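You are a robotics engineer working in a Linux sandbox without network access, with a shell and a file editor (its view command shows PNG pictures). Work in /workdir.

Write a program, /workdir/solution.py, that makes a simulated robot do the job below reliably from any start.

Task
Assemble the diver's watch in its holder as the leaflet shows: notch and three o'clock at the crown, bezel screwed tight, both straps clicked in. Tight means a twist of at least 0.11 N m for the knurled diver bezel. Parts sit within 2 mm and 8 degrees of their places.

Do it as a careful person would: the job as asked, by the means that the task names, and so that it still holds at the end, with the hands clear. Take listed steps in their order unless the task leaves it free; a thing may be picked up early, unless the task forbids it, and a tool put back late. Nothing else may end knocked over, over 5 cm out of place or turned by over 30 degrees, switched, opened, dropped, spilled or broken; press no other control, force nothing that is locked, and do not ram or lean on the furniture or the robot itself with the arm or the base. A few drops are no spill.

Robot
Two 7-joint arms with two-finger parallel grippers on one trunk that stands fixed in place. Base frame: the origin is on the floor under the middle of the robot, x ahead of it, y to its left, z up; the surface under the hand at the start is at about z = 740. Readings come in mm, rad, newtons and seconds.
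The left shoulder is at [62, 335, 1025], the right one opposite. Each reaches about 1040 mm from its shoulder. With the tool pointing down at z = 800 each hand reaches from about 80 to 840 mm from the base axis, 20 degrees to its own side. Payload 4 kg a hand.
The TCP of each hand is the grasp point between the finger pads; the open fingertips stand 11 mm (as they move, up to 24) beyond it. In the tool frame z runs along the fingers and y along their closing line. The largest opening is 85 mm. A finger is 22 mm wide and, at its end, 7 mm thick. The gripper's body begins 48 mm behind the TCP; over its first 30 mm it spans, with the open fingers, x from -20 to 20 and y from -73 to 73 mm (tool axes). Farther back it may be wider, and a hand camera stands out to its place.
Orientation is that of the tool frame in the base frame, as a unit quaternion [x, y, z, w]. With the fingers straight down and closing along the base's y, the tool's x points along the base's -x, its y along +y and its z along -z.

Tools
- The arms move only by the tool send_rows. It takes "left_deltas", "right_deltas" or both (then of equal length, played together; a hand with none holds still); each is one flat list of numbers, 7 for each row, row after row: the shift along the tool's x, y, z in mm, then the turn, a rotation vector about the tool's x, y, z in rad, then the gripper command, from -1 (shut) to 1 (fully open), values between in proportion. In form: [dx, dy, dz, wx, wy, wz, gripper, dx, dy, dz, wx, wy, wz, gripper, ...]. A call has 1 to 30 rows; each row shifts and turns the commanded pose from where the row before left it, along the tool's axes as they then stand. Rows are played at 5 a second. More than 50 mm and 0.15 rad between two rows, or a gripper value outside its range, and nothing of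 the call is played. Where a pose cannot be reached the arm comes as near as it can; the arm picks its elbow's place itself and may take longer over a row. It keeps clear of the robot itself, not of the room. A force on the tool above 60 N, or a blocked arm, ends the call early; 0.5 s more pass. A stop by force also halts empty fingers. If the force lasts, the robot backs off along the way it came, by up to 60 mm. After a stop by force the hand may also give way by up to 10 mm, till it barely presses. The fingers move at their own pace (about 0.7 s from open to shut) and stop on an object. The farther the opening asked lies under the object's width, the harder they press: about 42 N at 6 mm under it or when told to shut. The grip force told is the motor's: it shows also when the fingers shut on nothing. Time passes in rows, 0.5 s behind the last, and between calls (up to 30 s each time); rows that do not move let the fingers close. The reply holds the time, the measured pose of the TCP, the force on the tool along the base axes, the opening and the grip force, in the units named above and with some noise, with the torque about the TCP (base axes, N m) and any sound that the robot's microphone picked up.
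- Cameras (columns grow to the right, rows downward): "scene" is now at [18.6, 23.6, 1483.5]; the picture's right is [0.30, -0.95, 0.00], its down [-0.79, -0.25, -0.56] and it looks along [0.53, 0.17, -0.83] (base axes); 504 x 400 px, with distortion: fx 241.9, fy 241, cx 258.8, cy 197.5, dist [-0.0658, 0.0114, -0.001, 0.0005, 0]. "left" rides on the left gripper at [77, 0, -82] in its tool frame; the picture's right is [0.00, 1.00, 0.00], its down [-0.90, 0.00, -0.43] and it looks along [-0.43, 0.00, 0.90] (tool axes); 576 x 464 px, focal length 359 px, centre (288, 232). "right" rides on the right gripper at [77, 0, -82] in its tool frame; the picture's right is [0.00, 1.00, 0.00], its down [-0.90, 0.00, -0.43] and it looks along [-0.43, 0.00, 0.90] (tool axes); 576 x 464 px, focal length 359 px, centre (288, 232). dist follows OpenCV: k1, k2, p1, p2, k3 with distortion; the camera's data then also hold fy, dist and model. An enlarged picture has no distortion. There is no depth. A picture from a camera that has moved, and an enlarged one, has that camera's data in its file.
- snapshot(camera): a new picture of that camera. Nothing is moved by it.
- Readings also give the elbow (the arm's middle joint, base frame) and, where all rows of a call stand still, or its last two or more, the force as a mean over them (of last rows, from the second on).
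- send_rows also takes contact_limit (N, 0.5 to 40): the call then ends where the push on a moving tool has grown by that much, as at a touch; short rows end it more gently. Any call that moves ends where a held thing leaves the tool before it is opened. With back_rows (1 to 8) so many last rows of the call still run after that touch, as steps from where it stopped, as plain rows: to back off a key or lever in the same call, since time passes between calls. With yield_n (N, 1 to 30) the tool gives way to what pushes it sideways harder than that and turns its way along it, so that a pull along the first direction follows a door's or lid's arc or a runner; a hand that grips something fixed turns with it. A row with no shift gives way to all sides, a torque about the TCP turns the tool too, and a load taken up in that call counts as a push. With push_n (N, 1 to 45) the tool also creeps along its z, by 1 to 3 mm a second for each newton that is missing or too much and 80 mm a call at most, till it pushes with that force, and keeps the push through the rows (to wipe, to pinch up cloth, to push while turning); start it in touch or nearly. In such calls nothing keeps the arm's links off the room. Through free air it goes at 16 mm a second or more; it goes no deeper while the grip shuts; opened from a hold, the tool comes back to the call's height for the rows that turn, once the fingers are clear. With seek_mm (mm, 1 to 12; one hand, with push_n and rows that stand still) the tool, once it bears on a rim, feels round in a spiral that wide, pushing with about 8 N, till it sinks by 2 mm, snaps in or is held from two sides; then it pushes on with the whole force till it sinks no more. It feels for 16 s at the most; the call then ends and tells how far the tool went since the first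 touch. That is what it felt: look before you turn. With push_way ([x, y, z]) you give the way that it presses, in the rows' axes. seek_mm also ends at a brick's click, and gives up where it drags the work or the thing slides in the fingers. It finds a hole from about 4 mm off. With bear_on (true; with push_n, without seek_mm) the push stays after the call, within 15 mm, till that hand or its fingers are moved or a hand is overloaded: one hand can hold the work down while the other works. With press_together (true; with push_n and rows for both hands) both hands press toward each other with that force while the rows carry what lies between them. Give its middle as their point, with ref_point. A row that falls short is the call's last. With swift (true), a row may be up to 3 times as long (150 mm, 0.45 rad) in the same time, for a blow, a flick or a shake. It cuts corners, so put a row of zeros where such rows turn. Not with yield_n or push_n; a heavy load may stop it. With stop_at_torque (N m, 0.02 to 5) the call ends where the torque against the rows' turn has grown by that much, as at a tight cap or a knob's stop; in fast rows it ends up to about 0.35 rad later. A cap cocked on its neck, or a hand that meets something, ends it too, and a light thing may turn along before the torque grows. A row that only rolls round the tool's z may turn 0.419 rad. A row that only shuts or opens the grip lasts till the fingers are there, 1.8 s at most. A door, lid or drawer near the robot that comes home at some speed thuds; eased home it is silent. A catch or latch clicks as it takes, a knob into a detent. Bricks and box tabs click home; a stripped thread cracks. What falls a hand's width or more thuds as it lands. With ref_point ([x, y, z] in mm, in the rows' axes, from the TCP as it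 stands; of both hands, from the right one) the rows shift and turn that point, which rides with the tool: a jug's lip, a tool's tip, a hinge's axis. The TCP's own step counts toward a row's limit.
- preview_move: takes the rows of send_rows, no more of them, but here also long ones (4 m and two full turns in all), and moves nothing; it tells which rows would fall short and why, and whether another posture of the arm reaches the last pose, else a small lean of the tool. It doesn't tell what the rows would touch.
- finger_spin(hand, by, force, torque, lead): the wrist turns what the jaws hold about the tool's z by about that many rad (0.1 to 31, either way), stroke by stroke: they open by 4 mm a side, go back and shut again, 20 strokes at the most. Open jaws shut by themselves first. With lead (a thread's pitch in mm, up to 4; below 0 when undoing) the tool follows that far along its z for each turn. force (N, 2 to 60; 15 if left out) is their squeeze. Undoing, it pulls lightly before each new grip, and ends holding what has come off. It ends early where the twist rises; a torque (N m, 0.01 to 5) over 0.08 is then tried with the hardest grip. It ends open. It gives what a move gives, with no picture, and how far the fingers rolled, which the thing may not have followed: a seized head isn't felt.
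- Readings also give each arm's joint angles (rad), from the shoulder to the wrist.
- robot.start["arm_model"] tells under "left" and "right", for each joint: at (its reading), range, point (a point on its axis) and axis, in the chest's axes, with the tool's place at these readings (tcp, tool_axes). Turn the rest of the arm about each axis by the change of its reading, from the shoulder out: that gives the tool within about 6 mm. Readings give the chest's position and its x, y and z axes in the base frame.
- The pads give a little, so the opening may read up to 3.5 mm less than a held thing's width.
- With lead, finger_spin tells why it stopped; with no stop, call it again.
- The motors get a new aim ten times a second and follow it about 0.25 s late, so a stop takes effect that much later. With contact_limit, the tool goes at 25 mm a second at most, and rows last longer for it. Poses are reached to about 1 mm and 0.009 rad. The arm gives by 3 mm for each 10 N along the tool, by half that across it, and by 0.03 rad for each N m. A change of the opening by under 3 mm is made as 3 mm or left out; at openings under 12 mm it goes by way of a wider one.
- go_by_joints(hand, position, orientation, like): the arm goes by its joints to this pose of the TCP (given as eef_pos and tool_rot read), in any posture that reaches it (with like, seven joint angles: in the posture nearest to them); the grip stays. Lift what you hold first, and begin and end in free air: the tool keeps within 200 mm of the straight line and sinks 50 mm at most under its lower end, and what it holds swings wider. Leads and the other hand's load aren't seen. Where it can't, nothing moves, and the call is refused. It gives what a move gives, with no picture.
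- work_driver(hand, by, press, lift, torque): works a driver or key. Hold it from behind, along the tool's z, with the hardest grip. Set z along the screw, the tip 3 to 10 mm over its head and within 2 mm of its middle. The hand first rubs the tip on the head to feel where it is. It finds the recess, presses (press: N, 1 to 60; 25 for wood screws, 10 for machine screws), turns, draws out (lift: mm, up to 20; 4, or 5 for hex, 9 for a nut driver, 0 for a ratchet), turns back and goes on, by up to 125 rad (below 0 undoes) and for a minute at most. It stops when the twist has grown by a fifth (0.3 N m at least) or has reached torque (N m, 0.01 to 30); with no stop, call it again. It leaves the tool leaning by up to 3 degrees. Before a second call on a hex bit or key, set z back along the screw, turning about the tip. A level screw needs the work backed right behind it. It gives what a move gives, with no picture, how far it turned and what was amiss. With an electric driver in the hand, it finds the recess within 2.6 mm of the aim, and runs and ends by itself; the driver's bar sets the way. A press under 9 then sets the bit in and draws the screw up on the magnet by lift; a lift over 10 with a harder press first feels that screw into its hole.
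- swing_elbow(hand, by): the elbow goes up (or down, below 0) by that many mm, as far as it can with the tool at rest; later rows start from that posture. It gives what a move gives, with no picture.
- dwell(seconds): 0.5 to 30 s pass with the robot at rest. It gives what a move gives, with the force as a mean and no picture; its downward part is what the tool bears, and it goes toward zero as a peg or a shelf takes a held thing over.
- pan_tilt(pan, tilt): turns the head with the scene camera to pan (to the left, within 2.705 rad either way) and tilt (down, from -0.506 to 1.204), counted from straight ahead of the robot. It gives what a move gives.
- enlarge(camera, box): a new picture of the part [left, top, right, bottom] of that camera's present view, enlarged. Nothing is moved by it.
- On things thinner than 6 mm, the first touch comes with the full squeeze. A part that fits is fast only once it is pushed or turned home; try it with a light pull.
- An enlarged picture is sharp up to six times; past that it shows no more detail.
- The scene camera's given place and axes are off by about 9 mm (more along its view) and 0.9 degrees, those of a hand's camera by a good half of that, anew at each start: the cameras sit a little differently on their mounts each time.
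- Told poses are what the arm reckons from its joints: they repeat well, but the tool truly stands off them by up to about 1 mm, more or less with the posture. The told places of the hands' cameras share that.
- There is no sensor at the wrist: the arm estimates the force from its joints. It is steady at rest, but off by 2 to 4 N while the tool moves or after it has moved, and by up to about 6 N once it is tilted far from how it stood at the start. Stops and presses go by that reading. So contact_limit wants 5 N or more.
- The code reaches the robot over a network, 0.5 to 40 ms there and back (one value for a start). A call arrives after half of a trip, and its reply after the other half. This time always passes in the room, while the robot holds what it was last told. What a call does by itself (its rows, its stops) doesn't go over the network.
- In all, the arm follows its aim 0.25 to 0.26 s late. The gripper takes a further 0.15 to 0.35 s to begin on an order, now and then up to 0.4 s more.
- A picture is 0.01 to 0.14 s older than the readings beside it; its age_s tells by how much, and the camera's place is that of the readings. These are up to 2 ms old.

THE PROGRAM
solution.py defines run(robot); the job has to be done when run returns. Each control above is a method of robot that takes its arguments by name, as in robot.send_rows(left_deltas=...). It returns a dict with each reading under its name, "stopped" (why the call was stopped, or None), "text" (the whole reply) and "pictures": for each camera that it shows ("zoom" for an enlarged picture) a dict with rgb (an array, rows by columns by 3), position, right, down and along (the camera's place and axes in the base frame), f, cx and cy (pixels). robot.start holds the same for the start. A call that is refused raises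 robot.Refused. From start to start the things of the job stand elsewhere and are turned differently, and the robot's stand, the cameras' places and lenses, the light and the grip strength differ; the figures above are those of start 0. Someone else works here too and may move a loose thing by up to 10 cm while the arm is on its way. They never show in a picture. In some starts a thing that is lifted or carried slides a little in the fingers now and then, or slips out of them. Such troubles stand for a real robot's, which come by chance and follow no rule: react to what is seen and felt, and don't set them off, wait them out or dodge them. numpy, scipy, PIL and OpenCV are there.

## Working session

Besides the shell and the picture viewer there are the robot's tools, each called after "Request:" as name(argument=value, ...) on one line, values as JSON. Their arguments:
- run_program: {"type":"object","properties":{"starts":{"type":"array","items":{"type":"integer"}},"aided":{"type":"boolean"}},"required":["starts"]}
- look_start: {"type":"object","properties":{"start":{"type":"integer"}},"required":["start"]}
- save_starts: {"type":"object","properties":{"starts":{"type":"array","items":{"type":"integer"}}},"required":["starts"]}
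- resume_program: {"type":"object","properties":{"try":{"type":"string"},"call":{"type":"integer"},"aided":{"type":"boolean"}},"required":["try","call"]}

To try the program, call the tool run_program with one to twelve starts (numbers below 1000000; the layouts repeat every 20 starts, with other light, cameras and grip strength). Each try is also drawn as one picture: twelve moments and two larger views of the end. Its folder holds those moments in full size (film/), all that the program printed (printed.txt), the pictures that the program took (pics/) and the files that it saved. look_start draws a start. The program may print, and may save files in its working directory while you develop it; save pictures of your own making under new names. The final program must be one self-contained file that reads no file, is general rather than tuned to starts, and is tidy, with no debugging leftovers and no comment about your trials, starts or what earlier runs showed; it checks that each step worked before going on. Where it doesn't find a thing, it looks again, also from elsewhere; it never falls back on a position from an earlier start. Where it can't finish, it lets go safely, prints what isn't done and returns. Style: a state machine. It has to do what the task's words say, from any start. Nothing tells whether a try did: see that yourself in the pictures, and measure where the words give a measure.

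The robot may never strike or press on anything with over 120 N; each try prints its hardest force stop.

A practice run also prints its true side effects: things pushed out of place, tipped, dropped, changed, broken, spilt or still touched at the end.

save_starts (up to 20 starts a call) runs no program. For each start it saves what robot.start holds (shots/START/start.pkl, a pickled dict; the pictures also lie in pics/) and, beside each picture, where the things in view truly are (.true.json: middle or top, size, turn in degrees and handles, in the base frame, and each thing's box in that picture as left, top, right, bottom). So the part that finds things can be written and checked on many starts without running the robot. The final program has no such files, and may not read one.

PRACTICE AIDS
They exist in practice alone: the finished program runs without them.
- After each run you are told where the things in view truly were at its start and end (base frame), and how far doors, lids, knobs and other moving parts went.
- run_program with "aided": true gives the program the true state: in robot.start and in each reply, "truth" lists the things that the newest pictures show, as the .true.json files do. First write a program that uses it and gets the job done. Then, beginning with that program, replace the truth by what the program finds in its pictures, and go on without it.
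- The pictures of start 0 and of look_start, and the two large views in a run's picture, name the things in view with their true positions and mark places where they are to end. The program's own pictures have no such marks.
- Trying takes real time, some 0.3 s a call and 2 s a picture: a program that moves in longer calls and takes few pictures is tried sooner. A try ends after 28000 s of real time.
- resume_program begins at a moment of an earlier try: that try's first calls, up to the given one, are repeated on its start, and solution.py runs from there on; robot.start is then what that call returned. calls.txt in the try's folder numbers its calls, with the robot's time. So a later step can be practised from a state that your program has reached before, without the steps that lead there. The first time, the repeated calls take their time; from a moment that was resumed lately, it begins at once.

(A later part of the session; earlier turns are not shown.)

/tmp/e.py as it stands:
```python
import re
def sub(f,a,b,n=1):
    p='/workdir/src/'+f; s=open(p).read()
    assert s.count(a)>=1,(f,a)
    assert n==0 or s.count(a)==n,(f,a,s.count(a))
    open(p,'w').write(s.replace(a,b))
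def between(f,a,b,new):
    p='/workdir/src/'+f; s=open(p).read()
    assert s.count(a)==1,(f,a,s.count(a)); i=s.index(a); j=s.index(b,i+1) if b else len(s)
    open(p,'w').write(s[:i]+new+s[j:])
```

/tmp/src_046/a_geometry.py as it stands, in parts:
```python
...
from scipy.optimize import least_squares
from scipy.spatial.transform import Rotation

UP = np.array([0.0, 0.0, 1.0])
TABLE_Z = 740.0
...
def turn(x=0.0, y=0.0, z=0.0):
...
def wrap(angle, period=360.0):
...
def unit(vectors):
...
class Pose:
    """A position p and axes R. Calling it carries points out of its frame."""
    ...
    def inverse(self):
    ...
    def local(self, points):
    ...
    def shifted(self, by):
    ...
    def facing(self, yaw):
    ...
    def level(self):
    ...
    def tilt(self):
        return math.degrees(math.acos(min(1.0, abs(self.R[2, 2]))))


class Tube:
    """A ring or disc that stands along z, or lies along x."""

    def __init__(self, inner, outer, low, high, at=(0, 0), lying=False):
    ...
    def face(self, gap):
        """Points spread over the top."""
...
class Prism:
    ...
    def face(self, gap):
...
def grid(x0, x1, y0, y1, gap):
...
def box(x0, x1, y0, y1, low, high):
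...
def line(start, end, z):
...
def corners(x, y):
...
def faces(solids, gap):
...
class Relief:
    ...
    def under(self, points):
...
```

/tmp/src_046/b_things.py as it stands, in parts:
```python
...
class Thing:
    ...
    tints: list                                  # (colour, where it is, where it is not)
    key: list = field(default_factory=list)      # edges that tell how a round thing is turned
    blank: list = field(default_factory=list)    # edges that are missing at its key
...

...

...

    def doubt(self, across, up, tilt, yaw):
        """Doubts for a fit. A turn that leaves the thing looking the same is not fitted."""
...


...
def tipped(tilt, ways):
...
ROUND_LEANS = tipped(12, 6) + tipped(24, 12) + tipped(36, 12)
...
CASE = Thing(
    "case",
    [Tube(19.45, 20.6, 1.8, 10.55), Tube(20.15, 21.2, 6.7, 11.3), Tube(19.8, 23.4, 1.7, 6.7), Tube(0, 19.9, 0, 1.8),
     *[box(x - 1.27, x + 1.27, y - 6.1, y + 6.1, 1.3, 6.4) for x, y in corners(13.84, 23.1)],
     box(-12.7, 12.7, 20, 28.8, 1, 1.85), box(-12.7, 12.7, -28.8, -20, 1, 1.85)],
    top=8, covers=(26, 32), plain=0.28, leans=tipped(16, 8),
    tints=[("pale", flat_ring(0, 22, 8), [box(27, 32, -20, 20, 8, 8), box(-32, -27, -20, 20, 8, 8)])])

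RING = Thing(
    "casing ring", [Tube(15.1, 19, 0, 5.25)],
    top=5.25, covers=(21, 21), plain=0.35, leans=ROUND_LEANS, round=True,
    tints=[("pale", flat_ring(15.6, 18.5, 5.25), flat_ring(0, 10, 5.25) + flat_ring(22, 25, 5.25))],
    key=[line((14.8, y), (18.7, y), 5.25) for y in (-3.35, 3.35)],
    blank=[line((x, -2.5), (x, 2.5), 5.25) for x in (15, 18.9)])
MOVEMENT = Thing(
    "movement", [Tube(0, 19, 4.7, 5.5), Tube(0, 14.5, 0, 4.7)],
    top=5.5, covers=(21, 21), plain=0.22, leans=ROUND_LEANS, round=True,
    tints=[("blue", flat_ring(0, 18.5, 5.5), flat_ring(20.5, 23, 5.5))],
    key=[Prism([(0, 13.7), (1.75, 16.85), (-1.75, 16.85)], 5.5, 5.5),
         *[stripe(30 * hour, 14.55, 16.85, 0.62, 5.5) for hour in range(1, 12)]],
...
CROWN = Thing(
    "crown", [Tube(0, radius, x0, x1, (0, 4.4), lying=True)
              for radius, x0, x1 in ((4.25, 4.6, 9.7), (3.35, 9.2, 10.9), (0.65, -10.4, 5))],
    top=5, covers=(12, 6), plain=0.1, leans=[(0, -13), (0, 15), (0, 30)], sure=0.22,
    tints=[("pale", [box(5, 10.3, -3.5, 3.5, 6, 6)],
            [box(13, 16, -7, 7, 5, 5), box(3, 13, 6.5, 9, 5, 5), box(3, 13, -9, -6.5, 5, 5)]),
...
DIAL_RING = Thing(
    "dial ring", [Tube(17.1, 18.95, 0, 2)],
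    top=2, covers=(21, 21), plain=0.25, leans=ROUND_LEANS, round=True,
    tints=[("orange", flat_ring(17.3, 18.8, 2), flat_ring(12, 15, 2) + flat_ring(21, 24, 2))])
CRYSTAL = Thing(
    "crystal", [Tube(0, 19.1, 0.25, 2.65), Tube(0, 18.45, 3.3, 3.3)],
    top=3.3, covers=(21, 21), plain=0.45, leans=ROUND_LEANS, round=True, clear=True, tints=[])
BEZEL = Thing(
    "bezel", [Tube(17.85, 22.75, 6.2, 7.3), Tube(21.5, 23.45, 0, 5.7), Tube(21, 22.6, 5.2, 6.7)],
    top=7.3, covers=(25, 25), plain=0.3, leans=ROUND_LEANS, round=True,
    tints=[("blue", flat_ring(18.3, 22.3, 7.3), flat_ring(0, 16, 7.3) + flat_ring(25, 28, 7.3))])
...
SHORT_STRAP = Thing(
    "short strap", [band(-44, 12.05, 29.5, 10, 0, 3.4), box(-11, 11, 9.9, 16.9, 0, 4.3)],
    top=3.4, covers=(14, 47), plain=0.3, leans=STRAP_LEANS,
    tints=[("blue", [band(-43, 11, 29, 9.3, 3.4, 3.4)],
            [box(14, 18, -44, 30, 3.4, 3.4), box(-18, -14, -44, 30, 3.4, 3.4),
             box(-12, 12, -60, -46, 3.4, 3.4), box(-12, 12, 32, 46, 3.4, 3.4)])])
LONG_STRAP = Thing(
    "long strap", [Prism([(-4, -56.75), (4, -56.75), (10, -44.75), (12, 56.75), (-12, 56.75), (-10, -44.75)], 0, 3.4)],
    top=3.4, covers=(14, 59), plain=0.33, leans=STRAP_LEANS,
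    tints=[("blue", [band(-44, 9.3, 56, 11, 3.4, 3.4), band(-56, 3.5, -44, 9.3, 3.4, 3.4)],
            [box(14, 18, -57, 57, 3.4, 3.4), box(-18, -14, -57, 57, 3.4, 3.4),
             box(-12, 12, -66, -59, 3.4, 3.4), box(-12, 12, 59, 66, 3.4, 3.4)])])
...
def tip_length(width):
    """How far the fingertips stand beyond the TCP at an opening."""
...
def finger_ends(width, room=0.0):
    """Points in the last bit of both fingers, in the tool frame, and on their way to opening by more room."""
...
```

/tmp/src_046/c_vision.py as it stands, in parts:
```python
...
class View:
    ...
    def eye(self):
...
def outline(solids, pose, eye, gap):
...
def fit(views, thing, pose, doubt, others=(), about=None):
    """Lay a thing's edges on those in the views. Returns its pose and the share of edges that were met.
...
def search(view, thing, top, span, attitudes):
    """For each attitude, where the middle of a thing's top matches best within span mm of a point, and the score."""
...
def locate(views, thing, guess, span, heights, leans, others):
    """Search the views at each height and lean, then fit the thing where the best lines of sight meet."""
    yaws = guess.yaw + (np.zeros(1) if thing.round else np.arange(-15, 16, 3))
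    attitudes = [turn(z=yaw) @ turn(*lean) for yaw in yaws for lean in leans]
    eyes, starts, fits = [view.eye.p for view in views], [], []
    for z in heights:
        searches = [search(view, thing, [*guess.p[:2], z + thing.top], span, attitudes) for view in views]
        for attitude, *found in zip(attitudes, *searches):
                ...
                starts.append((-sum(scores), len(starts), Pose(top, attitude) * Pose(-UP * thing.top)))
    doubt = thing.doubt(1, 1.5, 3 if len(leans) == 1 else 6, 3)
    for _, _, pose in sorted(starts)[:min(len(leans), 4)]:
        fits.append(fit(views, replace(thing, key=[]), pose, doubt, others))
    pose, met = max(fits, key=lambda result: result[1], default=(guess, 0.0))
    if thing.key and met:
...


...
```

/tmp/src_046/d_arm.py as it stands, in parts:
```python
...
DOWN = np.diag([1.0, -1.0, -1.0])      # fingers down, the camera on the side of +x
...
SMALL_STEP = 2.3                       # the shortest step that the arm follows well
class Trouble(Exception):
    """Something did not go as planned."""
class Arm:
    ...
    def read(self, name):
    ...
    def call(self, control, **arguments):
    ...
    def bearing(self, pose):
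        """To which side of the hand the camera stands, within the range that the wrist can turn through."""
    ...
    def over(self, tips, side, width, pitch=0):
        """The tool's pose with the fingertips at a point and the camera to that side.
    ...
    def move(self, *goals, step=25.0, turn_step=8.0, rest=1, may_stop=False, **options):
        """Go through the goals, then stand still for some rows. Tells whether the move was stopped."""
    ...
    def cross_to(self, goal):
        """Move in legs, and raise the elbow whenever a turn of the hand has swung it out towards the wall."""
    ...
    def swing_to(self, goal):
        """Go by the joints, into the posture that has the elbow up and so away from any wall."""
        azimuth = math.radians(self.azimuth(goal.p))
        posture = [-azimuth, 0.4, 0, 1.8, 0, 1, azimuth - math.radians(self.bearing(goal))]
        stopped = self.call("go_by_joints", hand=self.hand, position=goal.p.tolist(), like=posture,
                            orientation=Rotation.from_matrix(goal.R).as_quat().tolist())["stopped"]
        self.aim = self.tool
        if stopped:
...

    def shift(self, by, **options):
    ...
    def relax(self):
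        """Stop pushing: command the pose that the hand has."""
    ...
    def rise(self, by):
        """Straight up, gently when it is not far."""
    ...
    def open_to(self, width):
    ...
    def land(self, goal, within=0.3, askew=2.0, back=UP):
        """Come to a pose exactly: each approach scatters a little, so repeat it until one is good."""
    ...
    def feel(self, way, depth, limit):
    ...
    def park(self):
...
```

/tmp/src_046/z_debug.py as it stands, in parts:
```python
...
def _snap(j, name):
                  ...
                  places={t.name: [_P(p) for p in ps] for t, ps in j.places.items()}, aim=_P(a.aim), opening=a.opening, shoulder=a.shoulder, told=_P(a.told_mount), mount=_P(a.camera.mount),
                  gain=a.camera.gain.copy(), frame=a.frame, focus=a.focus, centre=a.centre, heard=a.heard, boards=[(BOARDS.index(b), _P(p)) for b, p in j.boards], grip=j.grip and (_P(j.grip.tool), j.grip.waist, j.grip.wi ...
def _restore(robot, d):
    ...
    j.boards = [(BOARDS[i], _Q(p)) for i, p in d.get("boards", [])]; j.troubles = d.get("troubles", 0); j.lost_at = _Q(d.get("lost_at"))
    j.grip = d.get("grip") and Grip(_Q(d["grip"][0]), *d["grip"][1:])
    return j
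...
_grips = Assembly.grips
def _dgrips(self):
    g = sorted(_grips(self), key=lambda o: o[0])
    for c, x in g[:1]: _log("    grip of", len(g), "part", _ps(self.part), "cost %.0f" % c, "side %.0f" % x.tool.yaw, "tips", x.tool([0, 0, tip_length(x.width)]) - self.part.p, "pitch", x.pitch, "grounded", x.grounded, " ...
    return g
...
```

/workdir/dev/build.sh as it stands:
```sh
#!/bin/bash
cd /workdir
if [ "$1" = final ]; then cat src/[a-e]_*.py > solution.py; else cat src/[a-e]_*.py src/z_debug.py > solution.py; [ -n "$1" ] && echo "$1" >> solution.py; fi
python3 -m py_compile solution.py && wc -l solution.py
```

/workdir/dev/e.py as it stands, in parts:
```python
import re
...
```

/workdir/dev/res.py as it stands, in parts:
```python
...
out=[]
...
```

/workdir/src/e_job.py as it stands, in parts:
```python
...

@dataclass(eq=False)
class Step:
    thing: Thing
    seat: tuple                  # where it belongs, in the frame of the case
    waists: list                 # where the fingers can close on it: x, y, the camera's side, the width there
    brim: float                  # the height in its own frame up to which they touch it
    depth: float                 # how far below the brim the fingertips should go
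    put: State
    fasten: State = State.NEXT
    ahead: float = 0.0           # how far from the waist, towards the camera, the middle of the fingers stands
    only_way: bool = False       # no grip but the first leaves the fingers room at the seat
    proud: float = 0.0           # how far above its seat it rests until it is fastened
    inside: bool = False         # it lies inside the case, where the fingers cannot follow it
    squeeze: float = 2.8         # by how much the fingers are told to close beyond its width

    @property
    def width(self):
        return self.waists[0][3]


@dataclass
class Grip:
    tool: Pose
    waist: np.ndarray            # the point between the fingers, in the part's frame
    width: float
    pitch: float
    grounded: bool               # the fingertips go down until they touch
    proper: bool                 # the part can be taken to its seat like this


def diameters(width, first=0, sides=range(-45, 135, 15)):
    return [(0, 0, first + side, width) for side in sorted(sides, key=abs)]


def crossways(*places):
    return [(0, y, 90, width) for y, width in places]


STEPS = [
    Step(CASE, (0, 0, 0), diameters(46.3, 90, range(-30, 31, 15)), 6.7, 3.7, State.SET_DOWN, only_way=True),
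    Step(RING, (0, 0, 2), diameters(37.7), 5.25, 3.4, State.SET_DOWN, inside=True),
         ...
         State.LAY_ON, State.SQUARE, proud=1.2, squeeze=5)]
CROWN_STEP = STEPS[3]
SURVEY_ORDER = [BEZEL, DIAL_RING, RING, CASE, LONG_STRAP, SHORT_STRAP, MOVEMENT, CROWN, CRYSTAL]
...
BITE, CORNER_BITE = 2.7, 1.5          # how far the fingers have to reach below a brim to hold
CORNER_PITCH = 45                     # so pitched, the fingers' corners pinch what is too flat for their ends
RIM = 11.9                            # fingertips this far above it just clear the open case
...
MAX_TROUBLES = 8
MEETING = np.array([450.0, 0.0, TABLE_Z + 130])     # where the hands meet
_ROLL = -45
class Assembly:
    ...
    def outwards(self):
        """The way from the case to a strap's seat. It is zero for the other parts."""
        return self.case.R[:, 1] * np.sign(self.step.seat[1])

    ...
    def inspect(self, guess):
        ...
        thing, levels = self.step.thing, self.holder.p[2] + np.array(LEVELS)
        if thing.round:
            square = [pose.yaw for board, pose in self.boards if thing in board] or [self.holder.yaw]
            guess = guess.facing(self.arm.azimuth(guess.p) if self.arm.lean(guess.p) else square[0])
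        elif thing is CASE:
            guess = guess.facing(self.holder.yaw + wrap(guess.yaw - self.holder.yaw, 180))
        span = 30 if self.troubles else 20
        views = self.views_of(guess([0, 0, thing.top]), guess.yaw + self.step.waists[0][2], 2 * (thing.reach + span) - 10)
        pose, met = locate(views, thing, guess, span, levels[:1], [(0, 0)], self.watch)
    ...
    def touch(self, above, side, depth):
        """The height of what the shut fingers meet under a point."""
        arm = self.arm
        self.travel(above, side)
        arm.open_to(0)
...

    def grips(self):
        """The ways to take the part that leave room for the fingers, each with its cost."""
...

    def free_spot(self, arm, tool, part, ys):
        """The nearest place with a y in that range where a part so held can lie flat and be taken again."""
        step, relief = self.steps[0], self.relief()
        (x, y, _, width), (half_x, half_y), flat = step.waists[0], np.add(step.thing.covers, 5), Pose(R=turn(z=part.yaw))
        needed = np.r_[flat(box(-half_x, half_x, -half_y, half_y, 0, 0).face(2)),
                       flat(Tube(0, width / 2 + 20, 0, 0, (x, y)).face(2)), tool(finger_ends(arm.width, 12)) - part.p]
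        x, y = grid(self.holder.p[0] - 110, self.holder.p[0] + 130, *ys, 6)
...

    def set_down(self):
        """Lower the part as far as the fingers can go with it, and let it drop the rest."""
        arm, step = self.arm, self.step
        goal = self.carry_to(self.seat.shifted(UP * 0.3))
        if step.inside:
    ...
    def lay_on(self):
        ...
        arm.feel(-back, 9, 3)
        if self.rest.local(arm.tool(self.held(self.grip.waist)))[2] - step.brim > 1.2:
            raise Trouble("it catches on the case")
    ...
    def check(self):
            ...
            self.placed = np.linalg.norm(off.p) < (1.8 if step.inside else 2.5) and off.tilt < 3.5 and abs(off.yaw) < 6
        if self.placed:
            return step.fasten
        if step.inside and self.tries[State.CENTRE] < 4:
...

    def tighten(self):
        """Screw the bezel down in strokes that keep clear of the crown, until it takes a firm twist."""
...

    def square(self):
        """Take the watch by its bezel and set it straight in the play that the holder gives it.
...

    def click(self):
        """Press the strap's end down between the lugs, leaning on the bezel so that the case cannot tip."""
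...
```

```bash
cd /workdir; cat > /tmp/ed.py <<'E'
exec(open('/workdir/dev/e.py').read())
f='e_job.py'
between(f,'@dataclass(eq=False)\nclass Step:','CROWN_STEP = ','''@dataclass(eq=False)
class Waist:
    """A way for the fingers to close on a part, in its own frame."""
    at: tuple                    # the point between them, at the height up to which they touch it
    side: float                  # where the camera stands, square to their closing line
    width: float
    cost: float = 0.0
    ahead: float = 0.0           # how far from that point, towards the camera, their middle stands
    pitch: float = 0.0           # pitched, their corners pinch what is too flat for their ends
    spread: float = 0.0          # how far apart the points lie at which one of them touches
    proper: bool = True          # so held, the part can be taken to its seat


@dataclass(eq=False)
class Step:
    thing: Thing
    seat: tuple                  # where it belongs, in the frame of the case
    waists: list                 # the usual one first
    depth: float                 # how far below a waist the fingertips should go
    put: State
    fasten: State = State.NEXT
    proud: float = 0.0           # how far above its seat it rests until it is fastened
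    inside: bool = False         # it lies inside the case, where the fingers cannot follow it
    squeeze: float = 2.8         # by how much the fingers are told to close beyond its width

    @property
    def width(self):
        return self.waists[0].width


@dataclass
class Grip:
    waist: Waist
    tool: Pose
    width: float
    grounded: bool               # the fingertips go down until they touch
    proper: bool


def diameters(width, z, first=0, sides=range(-45, 135, 15), cost=0, proper=True):
    return [Waist((0, 0, z), first + side, width, cost + abs(side) / 8 + 3 * abs(ahead), ahead, proper=proper)
            for side in sorted(sides, key=abs) for ahead in (0, 7, -7)]


def pinches(width, z):
    return [Waist((0, 0, z), side, width, 40, pitch=45) for side in range(0, 180, 15)]


def walls(inner, outer, z):
    """With one finger inside a ring."""
    chord = math.sqrt(inner ** 2 - 11 ** 2)
    return [Waist(turn(z=side) @ [0, sign * (outer + chord) / 2, z], side, outer - chord, 20, spread=22, proper=False)
            for side in range(0, 360, 20) for sign in (-1, 1)]


def crossways(width, taper, ys):
    return [Waist((0, y, 3.4), 90, width - taper * abs(y - ys[0]), abs(y - ys[0]) / 10) for y in ys]


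STEPS = [
    Step(CASE, (0, 0, 0), diameters(46.3, 6.7, 90, [0]) + diameters(42.2, 11.3, cost=8) + walls(19.45, 21.1, 11.3),
         3.7, State.SET_DOWN),
    Step(RING, (0, 0, 2), diameters(37.7, 5.25) + walls(15.1, 19, 5.25), 3.4, State.SET_DOWN, inside=True),
    Step(MOVEMENT, (0, 0, 2.2), diameters(38, 5.5), 3.4, State.SET_DOWN, inside=True),
    Step(CROWN, (19.4, 0, 0.2), [Waist((7.15, 0, 4.9), 0, 8.3, ahead=ahead, proper=ahead == 9) for ahead in (9, 0, -7)],
         3.3, State.SLIDE_IN, State.NUDGE),
    Step(DIAL_RING, (0, 0, 7.8), diameters(37.7, 2) + pinches(37.7, 2) + walls(17.1, 18.95, 2),
         3.8, State.SET_DOWN, inside=True),
    Step(CRYSTAL, (0, 0, 9.9), diameters(38.3, 2.65) + pinches(38.3, 2.65), 3.5, State.SET_DOWN, inside=True),
    Step(BEZEL, (0, 0, 6.9), diameters(46.5, 5.7) + walls(17.85, 23.3, 6.5), 4.2, State.LAY_ON, State.TIGHTEN, proud=1.5),
    Step(SHORT_STRAP, (0, 68.5, 2.1), crossways(23.4, 0.04, [-25.5, -14, -2, 12, -38]),
         5.4, State.LAY_ON, State.CLICK, proud=1.2, squeeze=6.5),
    Step(LONG_STRAP, (0, -81.25, 2.1), crossways(23.4, 0.036, [38.25, 24, 10, -4, -18, -32, 51]),
         5.4, State.LAY_ON, State.CLICK, proud=1.2, squeeze=5)]
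''')
between(f,'CORNER_PITCH = ','RIM = ','')
between(f,'    def grips(self):','    def free_spot(','''    def grips(self, part, relief):
        """The ways to take the part that leave room for the fingers, each with its cost."""
        arm, step, azimuth = self.arm, self.step, self.arm.azimuth(part.p)
        for waist in step.waists:
            along, across, _ = (part.R @ turn(z=waist.side)).T
            side = math.degrees(math.atan2(across[1], across[0])) - 90
            if waist.pitch:
                side = azimuth + 90 + wrap(side - azimuth - 90, 180)
                awkward = abs(side - azimuth - 75) / 5 if 45 < side - azimuth < 110 else math.inf
            else:
                awkward = max(0, abs(wrap(side - azimuth)) - 130)
            slope = abs(across[2]) + abs(along[2]) * waist.spread / waist.width
            tips = part(waist.at) + turn(z=side) @ [waist.ahead, 0, -step.depth - slope * waist.width / 2]
            width = waist.width * math.hypot(*across[:2])
            tool = arm.over(tips, side, width, waist.pitch)
            ends = tool(finger_ends(width, 9))
            higher = max(0.0, (relief.under(ends) - ends[:, 2]).max())
            if step.depth - higher < (CORNER_BITE if waist.pitch else BITE) or slope > (0.2 if width > 30 else 0.7):
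                continue
            proper = waist.proper and slope < 0.08 and part.tilt < (20 if step.thing is CROWN else 6)
            tried = sum(math.dist(tool.p, other.p) < 8 and abs(wrap(tool.yaw - other.yaw, 180)) < 25
                        for other in self.grips_tried)
            cost = waist.cost + awkward + 100 * slope + 4 * higher + 60 * (not proper) + 100 * tried
            yield cost, Grip(waist, tool.shifted(UP * higher), width, higher > 0, proper)

    def pick(self):
        arm, step, part = self.arm, self.step, self.part
        cost, grip = min(self.grips(part, self.relief()), key=lambda option: option[0], default=(math.inf, None))
        if cost == math.inf:
            raise Trouble("there is no room for the fingers")
        self.grip, waist = grip, grip.waist
        self.grips_tried.append(grip.tool)
        self.travel_over(grip.tool)
        arm.open_to(grip.width + 9)
        arm.move(grip.tool.shifted(UP * 5), step=5, contact_limit=8)
        arm.land(grip.tool.shifted(UP * 0.6 * grip.grounded))
        if grip.grounded:
            arm.shift(-UP * SMALL_STEP)
        arm.open_to(grip.width - step.squeeze)
        if not arm.holds or arm.width > grip.width + 2.5:
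            raise Trouble("the fingers did not get hold of it")
        self.grips_tried, arm.heard = [], ""
        if step.thing.round and not step.thing.key and grip.proper:
            part = part.facing(grip.tool.yaw + (self.seat.yaw - arm.azimuth(self.seat.p) - 75 if waist.pitch else 0))
        self.held = arm.tool.inverse() * part
        if not grip.proper:
            return State.SET_ASIDE
        square = turn(x=-math.degrees(math.asin(self.held.R[1, 2]))) @ self.held.R
        self.held = Pose(self.held(waist.at) * [1, 0, 1] - square @ waist.at, square)
        return step.put

''')
sub(f,'''        (x, y, _, width), (half_x, half_y), flat = step.waists[0], np.add(step.thing.covers, 5), Pose(R=turn(z=part.yaw))
''','''        (half_x, half_y), flat = np.add(step.thing.covers, 5), Pose(R=turn(z=part.yaw))
''')
sub(f,'flat(Tube(0, width / 2 + 20, 0, 0, (x, y)).face(2)), tool(','flat(Tube(0, step.width / 2 + 20, 0, 0, step.waists[0].at[:2]).face(2)),\n                       tool(')
sub(f,'self.step.waists[0][2]','self.step.waists[0].side')
sub(f,"if self.rest.local(arm.tool(self.held(self.grip.waist)))[2] - step.brim > 1.2:","at = self.grip.waist.at\n        if self.rest.local(arm.tool(self.held(at)))[2] - at[2] > 1.2:")
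sub(f,'''        arm, step = self.arm, self.step
        back = unit(''','''        arm = self.arm
        back = unit(''')
# straps: square, then centre, then click
between(f,'''        if self.placed:
            return step.fasten''','    def tighten(','''        if not self.placed:
            if not step.inside or self.tries[State.CENTRE] > 3:
                raise Trouble("it lies askew")
            self.placed = True
            return State.CENTRE
        if step.fasten is State.CLICK and not self.is_square and self.tries[State.SQUARE] < 5:
            return State.SQUARE
        if step.fasten is State.CLICK and abs(off.p[0]) > 0.7 and self.tries[State.CENTRE] < 3:
            return State.CENTRE
        return step.fasten

    def centre(self):
        """Close the fingers round the part's seat: that lines up a strap, and makes a part drop in from the rim."""
        arm, step, off = self.arm, self.step, self.part.p - self.case.p
        if step.inside:
            side = wrap(math.degrees(math.atan2(off[1], off[0])) + 90 + 45, 180) - 45
            tips, width, room = self.case([0, 0, RIM]), step.width, 16
        else:
            tips, side, width, room = self.seat.p + 5 * self.outwards - UP, self.case.yaw + 90, 21.5, 10
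        self.travel(tips, side)
        arm.open_to(width + room)
        arm.move(arm.over(tips + UP * 5, side, width), step=5, contact_limit=12)
        arm.land(arm.over(tips, side, width))
        arm.open_to(width)
        arm.open_to(width + 8)
        return State.CHECK

''')
between(f,'    def square(self):','    def click(','''    @property
    def is_square(self):
        """The case stands straight, and against the pins opposite the next strap, so that a click cannot turn it."""
        return (abs(wrap(self.case.yaw - self.holder.yaw)) < 0.7
                and math.dist(self.case.p, self.holder.p - CASE_PLAY * self.outwards) < 0.7)

    def square(self):
        """Take the watch by its bezel and set it straight in the play that the holder gives it."""
        arm = self.arm
        self.measure_case()
        for _ in range(3):
            if self.is_square:
                break
            tips = self.holder([0, 0, BEZEL_GRIP]) - (CASE_PLAY + 1.5) * self.outwards
            arm.open_to(BEZEL_WIDTH + 8)
            arm.land(arm.over(self.case([0, 0, BEZEL_GRIP]), self.case.yaw, BEZEL_WIDTH))
            arm.open_to(BEZEL_WIDTH - 3)
            arm.move(arm.over(tips, self.holder.yaw, BEZEL_WIDTH))
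            arm.open_to(BEZEL_WIDTH + 8)
            self.measure_case()
        return State.NUDGE if not self.steps else State.CHECK if self.placed else State.FIND

''')
sub(f,'''It is zero for the other parts."""
        return self.case.R[:, 1] * np.sign(self.step.seat[1])''','''It is zero for the other parts, and at the end."""
        return self.case.R[:, 1] * np.sign(self.step.seat[1] if self.steps else 0)''')
# case as round with a key
f='b_things.py'
sub(f,'''[box(27, 32, -20, 20, 8, 8), box(-32, -27, -20, 20, 8, 8)])])''','''[box(27, 32, -20, 20, 8, 8), box(-32, -27, -20, 20, 8, 8)])],
    key=[line((x + side, y - 4), (x + side, y + 4), 6.4) for x, y in corners(13.84, 25) for side in (-1.27, 1.27)])''')
sub(f,"plain=0.28, leans=tipped(16, 8),","plain=0.28, leans=ROUND_LEANS,")
sub(f,"# edges that tell how a round thing is turned","# edges that tell how a round body is turned")
f='c_vision.py'
sub(f,'''    yaws = guess.yaw + (np.zeros(1) if thing.round else np.arange(-15, 16, 3))
''','''    yaws = guess.yaw + (np.zeros(1) if thing.round or thing.key else np.arange(-15, 16, 3))
    body = replace(thing, solids=[s for s in thing.solids if isinstance(s, Tube)], key=[], round=True) if thing.key else thing
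''')
sub(f,"searches = [search(view, thing, [*guess","searches = [search(view, body, [*guess")
sub(f,'''    doubt = thing.doubt(1, 1.5, 3 if len(leans) == 1 else 6, 3)
    for _, _, pose in sorted(starts)[:min(len(leans), 4)]:
        fits.append(fit(views, replace(thing, key=[]), pose, doubt, others))
''','''    doubt = body.doubt(1, 1.5, 3 if len(leans) == 1 else 6, 3)
    for _, _, pose in sorted(starts)[:min(len(leans), 4)]:
        fits.append(fit(views, body, pose, doubt, others))
''')
E
python3 /tmp/ed.py; cat > /tmp/a.py <<'E'
exec(open('/workdir/dev/t.py').read())
# case location on earlier views: level and leaning
for run,ids in (('046_start58',(23,24)),('046_start58',(26,27)),('046_start58',(14,15)),('046_start9',(14,15)),('046_start59',(14,15)),('046_start76',(14,15)),('046_start73',(14,15)),('046_start51',(14,15))):
    vs=[lv(run,i) for i in ids]; F=[f for f in fits(run) if f[1]==list(ids)]; p=PP(F[-1][2]); top=PP(vs[0].d['holder']).p[2]
    g=Pose(p.p+[4,-3,0],turn(z=p.yaw+50)); t=time.time()
    lean=ids[0]>20
    q,m=locate(vs,CASE,g,20,top+np.array((-5,-15,-24,2,11) if lean else (-5,)),[(0,0)]+(CASE.leans if lean else []),[])
    print(run,ps(p),'%.2f'%F[-1][3],'->',ps(q),'%.2f'%m,'%.1fs'%(time.time()-t))
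E
python3 /tmp/a.py
```

```text
046_start58 [538.77 252.22 744.9 ] yaw -143.19 tilt 11.93 0.30 -> [538.8  252.07 745.17] yaw 76.04 tilt 11.92 0.38 14.7s
046_start58 [538.74 252.5  744.72] yaw -136.63 tilt 11.82 0.30 -> [538.75 252.38 744.9 ] yaw -103.93 tilt 11.79 0.38 14.2s
046_start58 [628.06 296.47 759.44] yaw -102.99 tilt 0.00 0.48 -> [628.11 296.44 759.64] yaw -102.96 tilt 0.27 0.50 1.5s
046_start9 [500.28 235.42 759.12] yaw -119.90 tilt 0.00 0.46 -> [500.27 235.43 759.21] yaw -119.77 tilt 0.46 0.47 1.5s
046_start59 [535.19 286.63 759.19] yaw -95.51 tilt 0.00 0.51 -> [535.25 286.58 759.47] yaw 84.62 tilt 0.22 0.56 1.5s
046_start76 [575.2  334.44 759.19] yaw -97.12 tilt 0.00 0.63 -> [575.22 334.43 759.25] yaw -97.08 tilt 0.03 0.63 1.5s
046_start73 [615.29 304.94 759.5 ] yaw -104.84 tilt 0.00 0.55 -> [615.38 304.85 759.79] yaw 75.30 tilt 0.29 0.57 1.5s
046_start51 [534.11 263.74 759.57] yaw -87.59 tilt 0.00 0.52 -> [534.18 263.69 759.81] yaw -87.55 tilt 0.36 0.55 1.5s
```

```bash
cd /workdir; cat > /tmp/ed.py <<'E'
exec(open('/workdir/dev/e.py').read())
f='e_job.py'
sub(f,'''    proper: bool = True          # so held, the part can be taken to its seat
''','''    proper: bool = True          # so held, the part can be taken to its seat or turned over
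    upturned: bool = False       # the fingers come from the part's underside
''')
sub(f,'''def diameters(width, z, first=0, sides=range(-45, 135, 15), cost=0, proper=True):
    return [Waist((0, 0, z), first + side, width, cost + abs(side) / 8 + 3 * abs(ahead), ahead, proper=proper)
''','''def diameters(width, z, first=0, sides=range(-45, 135, 15), cost=0):
    return [Waist((0, 0, z), first + side, width, cost + abs(side) / 8 + 3 * abs(ahead), ahead)
''')
between(f,'STEPS = [','CROWN_STEP = ','''def from_below(waists, z=0.0):
    return [replace(waist, at=(*waist.at[:2], z), upturned=True) for waist in waists]


def either_way(waists):
    return waists + from_below(waists)


STEPS = [
    Step(CASE, (0, 0, 0), diameters(46.3, 6.7, 90, [0]) + diameters(42.2, 11.3, cost=8) + walls(19.45, 21.1, 11.3)
         + from_below(diameters(46.3, 0, 90, range(-30, 31, 15)), 1.7), 3.7, State.SET_DOWN),
    Step(RING, (0, 0, 2), either_way(diameters(37.7, 5.25) + walls(15.1, 19, 5.25)), 3.4, State.SET_DOWN, inside=True),
    Step(MOVEMENT, (0, 0, 2.2), diameters(38, 5.5) + from_below(diameters(29, 0)), 3.4, State.SET_DOWN, inside=True),
    Step(CROWN, (19.4, 0, 0.2), [Waist((7.15, 0, 4.9), 0, 8.3, ahead=ahead, proper=ahead == 9) for ahead in (9, 0, -7)],
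         3.3, State.SLIDE_IN, State.NUDGE),
    Step(DIAL_RING, (0, 0, 7.8), either_way(diameters(37.7, 2) + pinches(37.7, 2) + walls(17.1, 18.95, 2)),
         3.8, State.SET_DOWN, inside=True),
    Step(CRYSTAL, (0, 0, 9.9), either_way(diameters(38.3, 2.65) + pinches(38.3, 2.65)), 3.5, State.SET_DOWN, inside=True),
    Step(BEZEL, (0, 0, 6.9), either_way(diameters(46.5, 5.7) + walls(17.85, 23.3, 6.5)),
         4.2, State.LAY_ON, State.TIGHTEN, proud=1.5),
    Step(SHORT_STRAP, (0, 68.5, 2.1), either_way(crossways(23.4, 0.04, [-25.5, -14, -2, 12, -38])),
         5.4, State.LAY_ON, State.CLICK, proud=1.2, squeeze=6.5),
    Step(LONG_STRAP, (0, -81.25, 2.1), either_way(crossways(23.4, 0.036, [38.25, 24, 10, -4, -18, -32, 51])),
         5.4, State.LAY_ON, State.CLICK, proud=1.2, squeeze=5)]
''')
sub(f,'''        for waist in step.waists:
            along, across''','''        for waist in step.waists:
            if waist.upturned != part.upturned:
                continue
            along, across''')
sub(f,'''        if not grip.proper:
            return State.SET_ASIDE
''','''        if part.upturned or not grip.proper:
            return State.TURN_OVER if grip.proper else State.SET_ASIDE
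''')
between(f,'    def free_spot(','    def set_down(','''    def free_spot(self, hand, tool, part):
        """The shift that takes a part, held by a tool, to the nearest place where it lies flat and can be taken again."""
        step, relief, flat = self.step, self.relief(), part.level()
        (half_x, half_y), (x, y, _) = np.add(step.thing.covers, 5), step.waists[0].at
        needed = np.r_[flat(faces([box(-half_x, half_x, -half_y, half_y, 0, 0), Tube(0, step.width / 2 + 20, 0, 0, (x, y))], 2)),
                       tool(finger_ends(hand.width, 12))] - part.p
        x, y = grid(self.holder.p[0] - 110, self.holder.p[0] + 130, max(-60, self.holder.p[1] - 200), self.holder.p[1] + 220, 6)
        heights = relief.under(np.c_[x, y][:, None] + needed[:, :2])
        spots = np.c_[x, y, heights.max(1)]
        costs = np.linalg.norm(spots - part.p, axis=1) + [20 * (self.arm.lean(spot) + hand.lean(spot)) for spot in spots]
        lowest = outline(step.thing.solids, part, UP, 3)[0][:, 2].min()
        return spots[np.argmin(costs + 1000 * np.ptp(heights, axis=1))] - [*part.p[:2], lowest]

    def lay_down(self, hand, tool, part):
        """Take a part, held as by that tool, to a free place, lower it until it bears, and let go."""
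        shift = self.free_spot(hand, tool, part)
        goal = tool.shifted(shift + UP * 7)
        hand.rise(self.holder.p[2] + CLEAR + 5 - hand.tips[2])
        hand.cross_to(goal.shifted(UP * 45))
        hand.move(goal, step=5, contact_limit=8)
        hand.feel(-UP, 25, 2.5)
        hand.relax()
        hand.open_to(hand.width + 9)
        self.places[self.step.thing] = [part.level().shifted(shift)]

    def set_aside(self):
        """Lay a part that leant or was hemmed in on a free place, to take it properly from there."""
        self.arm.rise(self.holder.p[2] + CLEAR - self.lowest(self.arm.aim))
        self.lay_down(self.arm, self.grip.tool, self.part)
        self.held = None
        if self.tries[State.SET_ASIDE] > 2:
            raise Trouble("it does not come to lie flat")
        return State.FIND

    def second_grip(self):
        """Where the other hand can take the held part from the far side: a tool pose in the part's frame, and the width."""
        step, fingertips, options = self.step, self.held.local([0, 0, tip_length(self.arm.width)]), []
        for waist, half_turn in itertools.product(step.waists, (0, 180)):
            if waist.upturned != self.grip.waist.upturned and waist.proper and not (waist.ahead or waist.pitch):
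                axes = turn(z=waist.side + half_turn) @ (np.eye(3) if waist.upturned else DOWN)
                tool = Pose(waist.at, axes) * Pose((0, 0, step.depth - tip_length(waist.width)))
                theirs, ours = (self.held * tool)(finger_ends(waist.width, 12)), finger_ends(self.arm.width, 12)
                gap = cdist(theirs, ours).min()
                options.append((min(gap, 15) + (self.arm.aim * self.held * tool).R[2, 0], tool, waist.width))
        return max(options, key=lambda option: option[0])[1:]

    def turn_over(self):
        """Hold the part out to the other hand, which takes it from the far side and lays it down right way up."""
        arm, helper, step = self.arm, self.helper, self.step
        self.travel_over(arm.over(MEETING + [0, 60, 0], 0, 0))
        arm.swing_to(Pose(MEETING, turn(z=-90) @ turn(y=-90) @ DOWN @ turn(z=_ROLL)))
        self.need_hold()
        taking, width = self.second_grip()
        goal, helper.opening = arm.tool * self.held * taking, width + 12
        helper.swing_to(goal * Pose((0, 0, -90)))
        helper.move(goal * Pose((0, 0, -10)), step=10)
        helper.feel(goal.R[:, 2], 11, 2.5)
        helper.open_to(width - step.squeeze - 2)
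        if not helper.holds:
            raise Trouble("the other hand did not get hold of it")
        arm.open_to(arm.width + 12)
        self.held = None
        arm.move(arm.aim * Pose((0, 0, -90)), step=10)
        arm.swing_to(arm.over(MEETING + [0, 300, 60], 0, 0))
        tool = helper.over(MEETING - [0, 60, 0], 0, width)
        helper.swing_to(tool)
        self.lay_down(helper, tool, tool * taking.inverse())
        helper.park()
        return State.FIND

''')
sub(f,"MEETING = np.array([450.0, 0.0, TABLE_Z + 130])","MEETING = np.array([480.0, 0.0, TABLE_Z + 160])")
sub(f,"        arm, step = self.arm, self.step\n        arm, step","XX",0) if False else None
sub(f,'''        if thing.round:
            square = [pose.yaw for board, pose in self.boards if thing in board] or [self.holder.yaw]
            guess = guess.facing(self.arm.azimuth(guess.p) if self.arm.lean(guess.p) else square[0])
        elif thing is CASE:
            guess = guess.facing(self.holder.yaw + wrap(guess.yaw - self.holder.yaw, 180))
''','''        side = self.step.waists[0].side
        if thing.round or thing.key:
            square = [pose.yaw for board, pose in self.boards if thing in board] or [self.holder.yaw]
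            guess = guess.facing(self.arm.azimuth(guess.p) - side if self.arm.lean(guess.p) else square[0])
''')
sub(f,"guess.yaw + self.step.waists[0].side, 2","guess.yaw + side, 2")
sub(f,'''        if thing is CASE:
            self.travel(pose([50''','''        if thing is CASE:
            pose = pose.facing(self.holder.yaw + wrap(pose.yaw - self.holder.yaw, 180))
            self.travel(pose([50''')
f='a_geometry.py'
sub(f,"from scipy.spatial.transform","from scipy.spatial.distance import cdist\nfrom scipy.spatial.transform")
sub(f,'''abs(self.R[2, 2]))))
''','''abs(self.R[2, 2]))))

    @property
    def upturned(self):
        return self.R[2, 2] < 0
''')
f='d_arm.py'
sub(f,'''        azimuth = math.radians(self.azimuth(goal.p))
        posture = [-azimuth, 0.4, 0, 1.8, 0, 1, azimuth - math.radians(self.bearing(goal))]
''','''        azimuth = math.radians(self.azimuth(goal.p))
        posture = [-azimuth, 0.4, 0, 1.8, 0, 1, azimuth - math.radians(self.bearing(goal))]
        if abs(goal.R[1, 2]) > 0.7:           # the fingers point sideways
            posture = [0, 1.1, 0, 1.9, math.copysign(1.57, goal.R[1, 2]), 1.57, 0]
''')
f='z_debug.py'
sub(f,"grip=j.grip and (_P(j.grip.tool), j.grip.waist, j.grip.width, j.grip.pitch, j.grip.grounded, j.grip.proper)","grip2=j.grip and (vars(j.grip.waist), _P(j.grip.tool), j.grip.width, j.grip.grounded, j.grip.proper)")
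sub(f,'''d.get("grip") and Grip(_Q(d["grip"][0]), *d["grip"][1:])''','''d.get("grip2") and Grip(Waist(**d["grip2"][0]), _Q(d["grip2"][1]), *d["grip2"][2:])''')
sub(f,"def _dgrips(self):\n    g = sorted(_grips(self), key","def _dgrips(self, part, relief):\n    g = sorted(_grips(self, part, relief), key")
sub(f,'''"pitch", x.pitch,''','''"w %.1f" % x.width, "pitch", x.waist.pitch,''')
E
python3 /tmp/ed.py
cat > /tmp/a.py <<'E'
exec(open('/workdir/dev/kin.py').read())
for hand,s in (('left',-1),('right',1)):
  for roll in (-45,45):
    goal=Pose((480,0,900),turn(z=90*s)@turn(y=-90)@DOWN@turn(z=roll))
    for q5 in (-1.57,1.57):
        q,c=ik(hand,goal,[0,1.1,0,1.9,q5,1.57,0]); print(hand,roll,'z',goal.R[:,2],'cam',goal.R[:,0],q5,q,'%.1f'%c)
print(S['arm_model']['right']['range'])
E
python3 /tmp/a.py
```

```text
left -45 z [ 0. -1. -0.] cam [0.71 0.   0.71] -1.57 [ 0.05  1.11 -0.    1.89 -1.62  1.56  2.22] 0.0
left -45 z [ 0. -1. -0.] cam [0.71 0.   0.71] 1.57 [ 0.05  1.11  0.    1.89 -1.62  1.56  2.22] 0.0
left 45 z [ 0. -1. -0.] cam [-0.71 -0.    0.71] -1.57 [ 0.05  1.11  0.    1.89 -1.62  1.56 -2.49] 0.0
left 45 z [ 0. -1. -0.] cam [-0.71 -0.    0.71] 1.57 [ 3.19 -1.11  0.    4.39  1.52  1.56 -2.49] 0.0
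right -45 z [ 0.  1. -0.] cam [-0.71  0.    0.71] -1.57 [ 0.05  1.11 -0.    1.89 -1.62  1.56 -2.49] 0.0
right -45 z [ 0.  1. -0.] cam [-0.71  0.    0.71] 1.57 [ 3.19 -1.11  0.    4.39  1.52  1.56 -2.49] 0.0
right 45 z [ 0.  1. -0.] cam [ 0.71 -0.    0.71] -1.57 [ 0.05  1.11  0.    1.89 -1.62  1.56  2.22] 0.0
right 45 z [ 0.  1. -0.] cam [ 0.71 -0.    0.71] 1.57 [ 0.05  1.11  0.    1.89 -1.62  1.56  2.22] 0.0
[[-3.05433, 3.05433], [-2.19911, 2.19911], [-3.05433, 3.05433], [0.03491, 2.53073], [-3.05433, 3.05433], [-2.04204, 2.04204], [-3.05433, 3.05433]]
```

```bash
cd /workdir; cat > /tmp/ed.py <<'E'
exec(open('/workdir/dev/e.py').read())
f='d_arm.py'
between(f,"        azimuth = math.radians(self.azimuth(goal.p))\n",'        stopped = self.call("go_by','''        azimuth, bearing = np.radians([self.azimuth(goal.p), self.bearing(goal)]) * np.sign(self.shoulder[1])
        pointing_inwards = abs(goal.R[1, 2]) > 0.7
        posture = [0, 1.1, 0, 1.9, -1.6, 1.6, 0] if pointing_inwards else [-azimuth, 0.4, 0, 1.8, 0, 1, azimuth - bearing]
''')
sub(f,"like=posture,","like=[float(q) for q in posture],")
E
python3 /tmp/ed.py
cat > /tmp/x.py <<'E'

def run(robot):
    j=_restore(robot,_D["snap"]); arm=j.arm
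    Assembly.watch=property(lambda s:[(CASE,s.holder)])
    for n in (1,2,6,7):
        j.steps=STEPS[n:]; j.case=j.holder
        try:
            j.find(); j.pick(); j.turn_over()
            _log("PHOTO", j.step.thing.name, _D["views"]+1)
            j.views_of(j.places[j.step.thing][0].p,-90,2*j.step.thing.reach+30)
            j.boards[0][0][Thing("x",[],0,(0,0),0,[])]=(j.boards[0][1].local(j.places[j.step.thing][0].p)[:2],[Tube(0,25,0,5)])
        except (Trouble, robot.Refused) as e:
            print(n,e); break
E
dev/build.sh "$(python3 dev/res.py 038_start0 FIND 1)"; cat /tmp/x.py >> solution.py
```

```text
1810 solution.pycall 104
```

Request:
resume_program(try="038_start0", call=104, aided=true)

```text
start 0: the program ran to its end; ended at 223 s after 18 calls; force stops 0; side effects: pw spacer is still touched; picture: runs/049_start0/film.png
truly, at the start (base frame, mm): steel diver case middle [610.0, 238.0, 765.0], turned -101.0 degrees; notched casing ring middle [586.0, 318.0, 761.0], turned -101.0 degrees; blue dial movement middle [518.0, 255.0, 763.0], turned -101.0 degrees; stemmed diver crown middle [607.0, 64.0, 763.0], turned -99.0 degrees; orange dial ring middle [478.0, 338.0, 760.0], turned -101.0 degrees; knurled diver bezel middle [595.0, -12.0, 763.0], turned -99.0 degrees; short diver strap middle [470.0, 81.0, 762.0], turned -99.0 degrees; long diver strap middle [456.0, 10.0, 761.0], turned -99.0 degrees; case parts board middle [530.0, 290.0, 750.0], turned -101.0 degrees; strap parts board middle [507.0, 38.0, 752.0], turned -99.0 degrees; clock battery middle [407.0, -227.0, 761.0], turned -90.0 degrees; blue dial pan middle [570.0, -330.0, 760.0], turned -90.0 degrees; rubber shaft washer middle [407.0, -305.0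, 760.0], turned -90.0 degrees; dial rest middle [570.0, -330.0, 746.0], turned -90.0 degrees; leaflet middle [833.0, 199.0, 873.0], turned -95.0 degrees; washer board middle [407.0, -315.0, 750.0], turned -90.0 degrees
truly, at the end (base frame, mm): steel diver case middle [521.0, 155.0, 770.0], turned -91.0 degrees; notched casing ring middle [358.0, -46.0, 840.0], turned -23.0 degrees; blue dial movement middle [518.0, 255.0, 763.0], turned -101.0 degrees; orange dial ring middle [478.0, 338.0, 760.0], turned -101.0 degrees; knurled diver bezel middle [595.0, -12.0, 763.0], turned -99.0 degrees; long diver strap middle [456.0, 10.0, 761.0], turned -99.0 degrees; strap parts board middle [507.0, 38.0, 752.0], turned -99.0 degrees; clock battery middle [407.0, -227.0, 761.0], turned -90.0 degrees; blue dial pan middle [570.0, -330.0, 760.0], turned -90.0 degrees; dial rest middle [570.0, -330.0, 746.0], turned -90.0 degrees; rubber shaft washer middle [407.0, -305.0, 760.0], turned -90.0 degrees; brass shaft washer middle [407.0, -360.0, 760.0], turned -90.0 degrees; knurled shaft nut middle [407.0, -415.0, 762.0], turned -90.0 degrees; washer board middle [407.0, -315.0, 750.0], turned -90.0 degrees; wooden clock case middle [579.0, -515.0, 751.0], turned -90.0 degrees; case parts board middle [530.0, 290.0, 750.0], turned -101.0 degrees
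1 stopped (left hand): the arm was blocked (upper arm on something outside); the commanded pose is now the measured one
```

```bash
cd /workdir; grep -v " T \(steel\|blue\|stem\|orange\|thick\|knurled\|short\|long\|case\|strap\)" runs/049*/log.txt | cut -c1-260 | sed 's/  */ /g' | tail -22; tail -3 runs/049*/calls.txt | cut -c1-400; ls runs/049*/film
```

```text
 elbow [332.0, 412.0, 1335.1] [555.4 369.7 807.9] [-0.272, 0.747, -0.302, 1.639, 0.279, 0.801, 1.609]
 T notched casing ring [586.0, 318.0, 761.0] -101.0 0 [759.0, 764.0]
 fit casing ring [1, 2] [-162.4 66.02 -4.37] yaw -10.6 tilt 0.8 met 0.71 moved [ 0.23 -0.15 0.63] [ 0.37 0.68 -0. ]
 fit casing ring [1, 2] [-162.41 66.02 -4.39] yaw -10.7 tilt 0.9 met 0.71 moved [-0.01 0. -0.02] [ 0.03 0.09 -0.07]
 fit casing ring [1, 2] [-162.52 66.06 -4.7 ] yaw -10.8 tilt 0.0 met 0.61 moved [-0.12 0.02 0. ] [ 0. 0. -0.12]
PICK casing ring call 109 t 198 cpu 1 w 84.8/0.0 
 grip of 72 part [586.06 317.56 759.01] yaw -100.7 tilt 0.0 cost 0 side -101 tips [0. 0. 1.85] w 37.7 pitch 0.0 grounded False proper True
 land 5 [-0.17 -0.12 0.17] yaw 0.03 F [0.7 0.4 0.1]
TURN_OVER casing ring call 118 t 210 cpu 1 w 37.7/19.8 
 ! 119 send_rows ["left joints allow a turn about the tool's z of: [2.094, -5.585]"]
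 . 119 left tips [585.92 318.1 786.63] z [ 0. -0. -1.] off 0.7 F [ 1.2 -0.4 -1.5] w 37.7 20.1 [-0.031, 0.77, -0.084, 1.532, 0.073, 0.841, 1.681]
 T notched casing ring [586.0, 318.0, 787.0] -101.0 0 [785.0, 790.0]
 ! 120 send_rows ["left joints allow a turn about the tool's z of: [3.316, -4.538]"]
 . 120 left tips [532.32 188.94 844.33] z [ 0. -0. -1.] off 0.9 F [1.1 0. 0.1] w 37.7 20.3 [0.379, 0.616, 0.147, 1.613, -0.11, 0.92, 0.689]
 T notched casing ring [532.0, 189.0, 845.0] -51.0 0 [842.0, 847.0]
 ! 121 send_rows ["left joints allow a turn about the tool's z of: [4.538, -3.316]"]
 . 121 left tips [479.5 60.49 901.63] z [ 0. 0. -1.] off 0.7 F [0.8 0.2 0.6] w 37.7 20.5 [0.817, 0.571, 0.398, 1.518, -0.234, 1.101, -0.367]
 T notched casing ring [480.0, 61.0, 902.0] 0.0 0 [899.0, 905.0]
 ! 122 go_by_joints ['the left upper arm leant on something, up to 40 N', 'hardest press of base, trunk or arm so far: 37 N', 'stops so far: 1', 'stopped (left hand): the arm was blocked (upper arm on something outside); the commanded pose is now the meas
 elbow [402.1, 428.0, 1250.2] [354.1 -30.2 854.5] [-0.253, 1.021, -1.131, 2.389, -0.386, -0.463, 0.677]
 T notched casing ring [358.0, -46.0, 840.0] -23.0 49 [818.0, 861.0]
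 TROUBLE Trouble('stopped (left hand): the arm was blocked (upper arm on something outside); the commanded pose is now the measured one')
120 213.6 s send_rows
121 215.7 s send_rows
122 223.0 s go_by_joints
00_0s.png
01_16s.png
02_31s.png
03_43s.png
04_69s.png
05_83s.png
06_101s.png
07_127s.png
08_169s.png
09_189s.png
10_210s.png
11_223s.png
```

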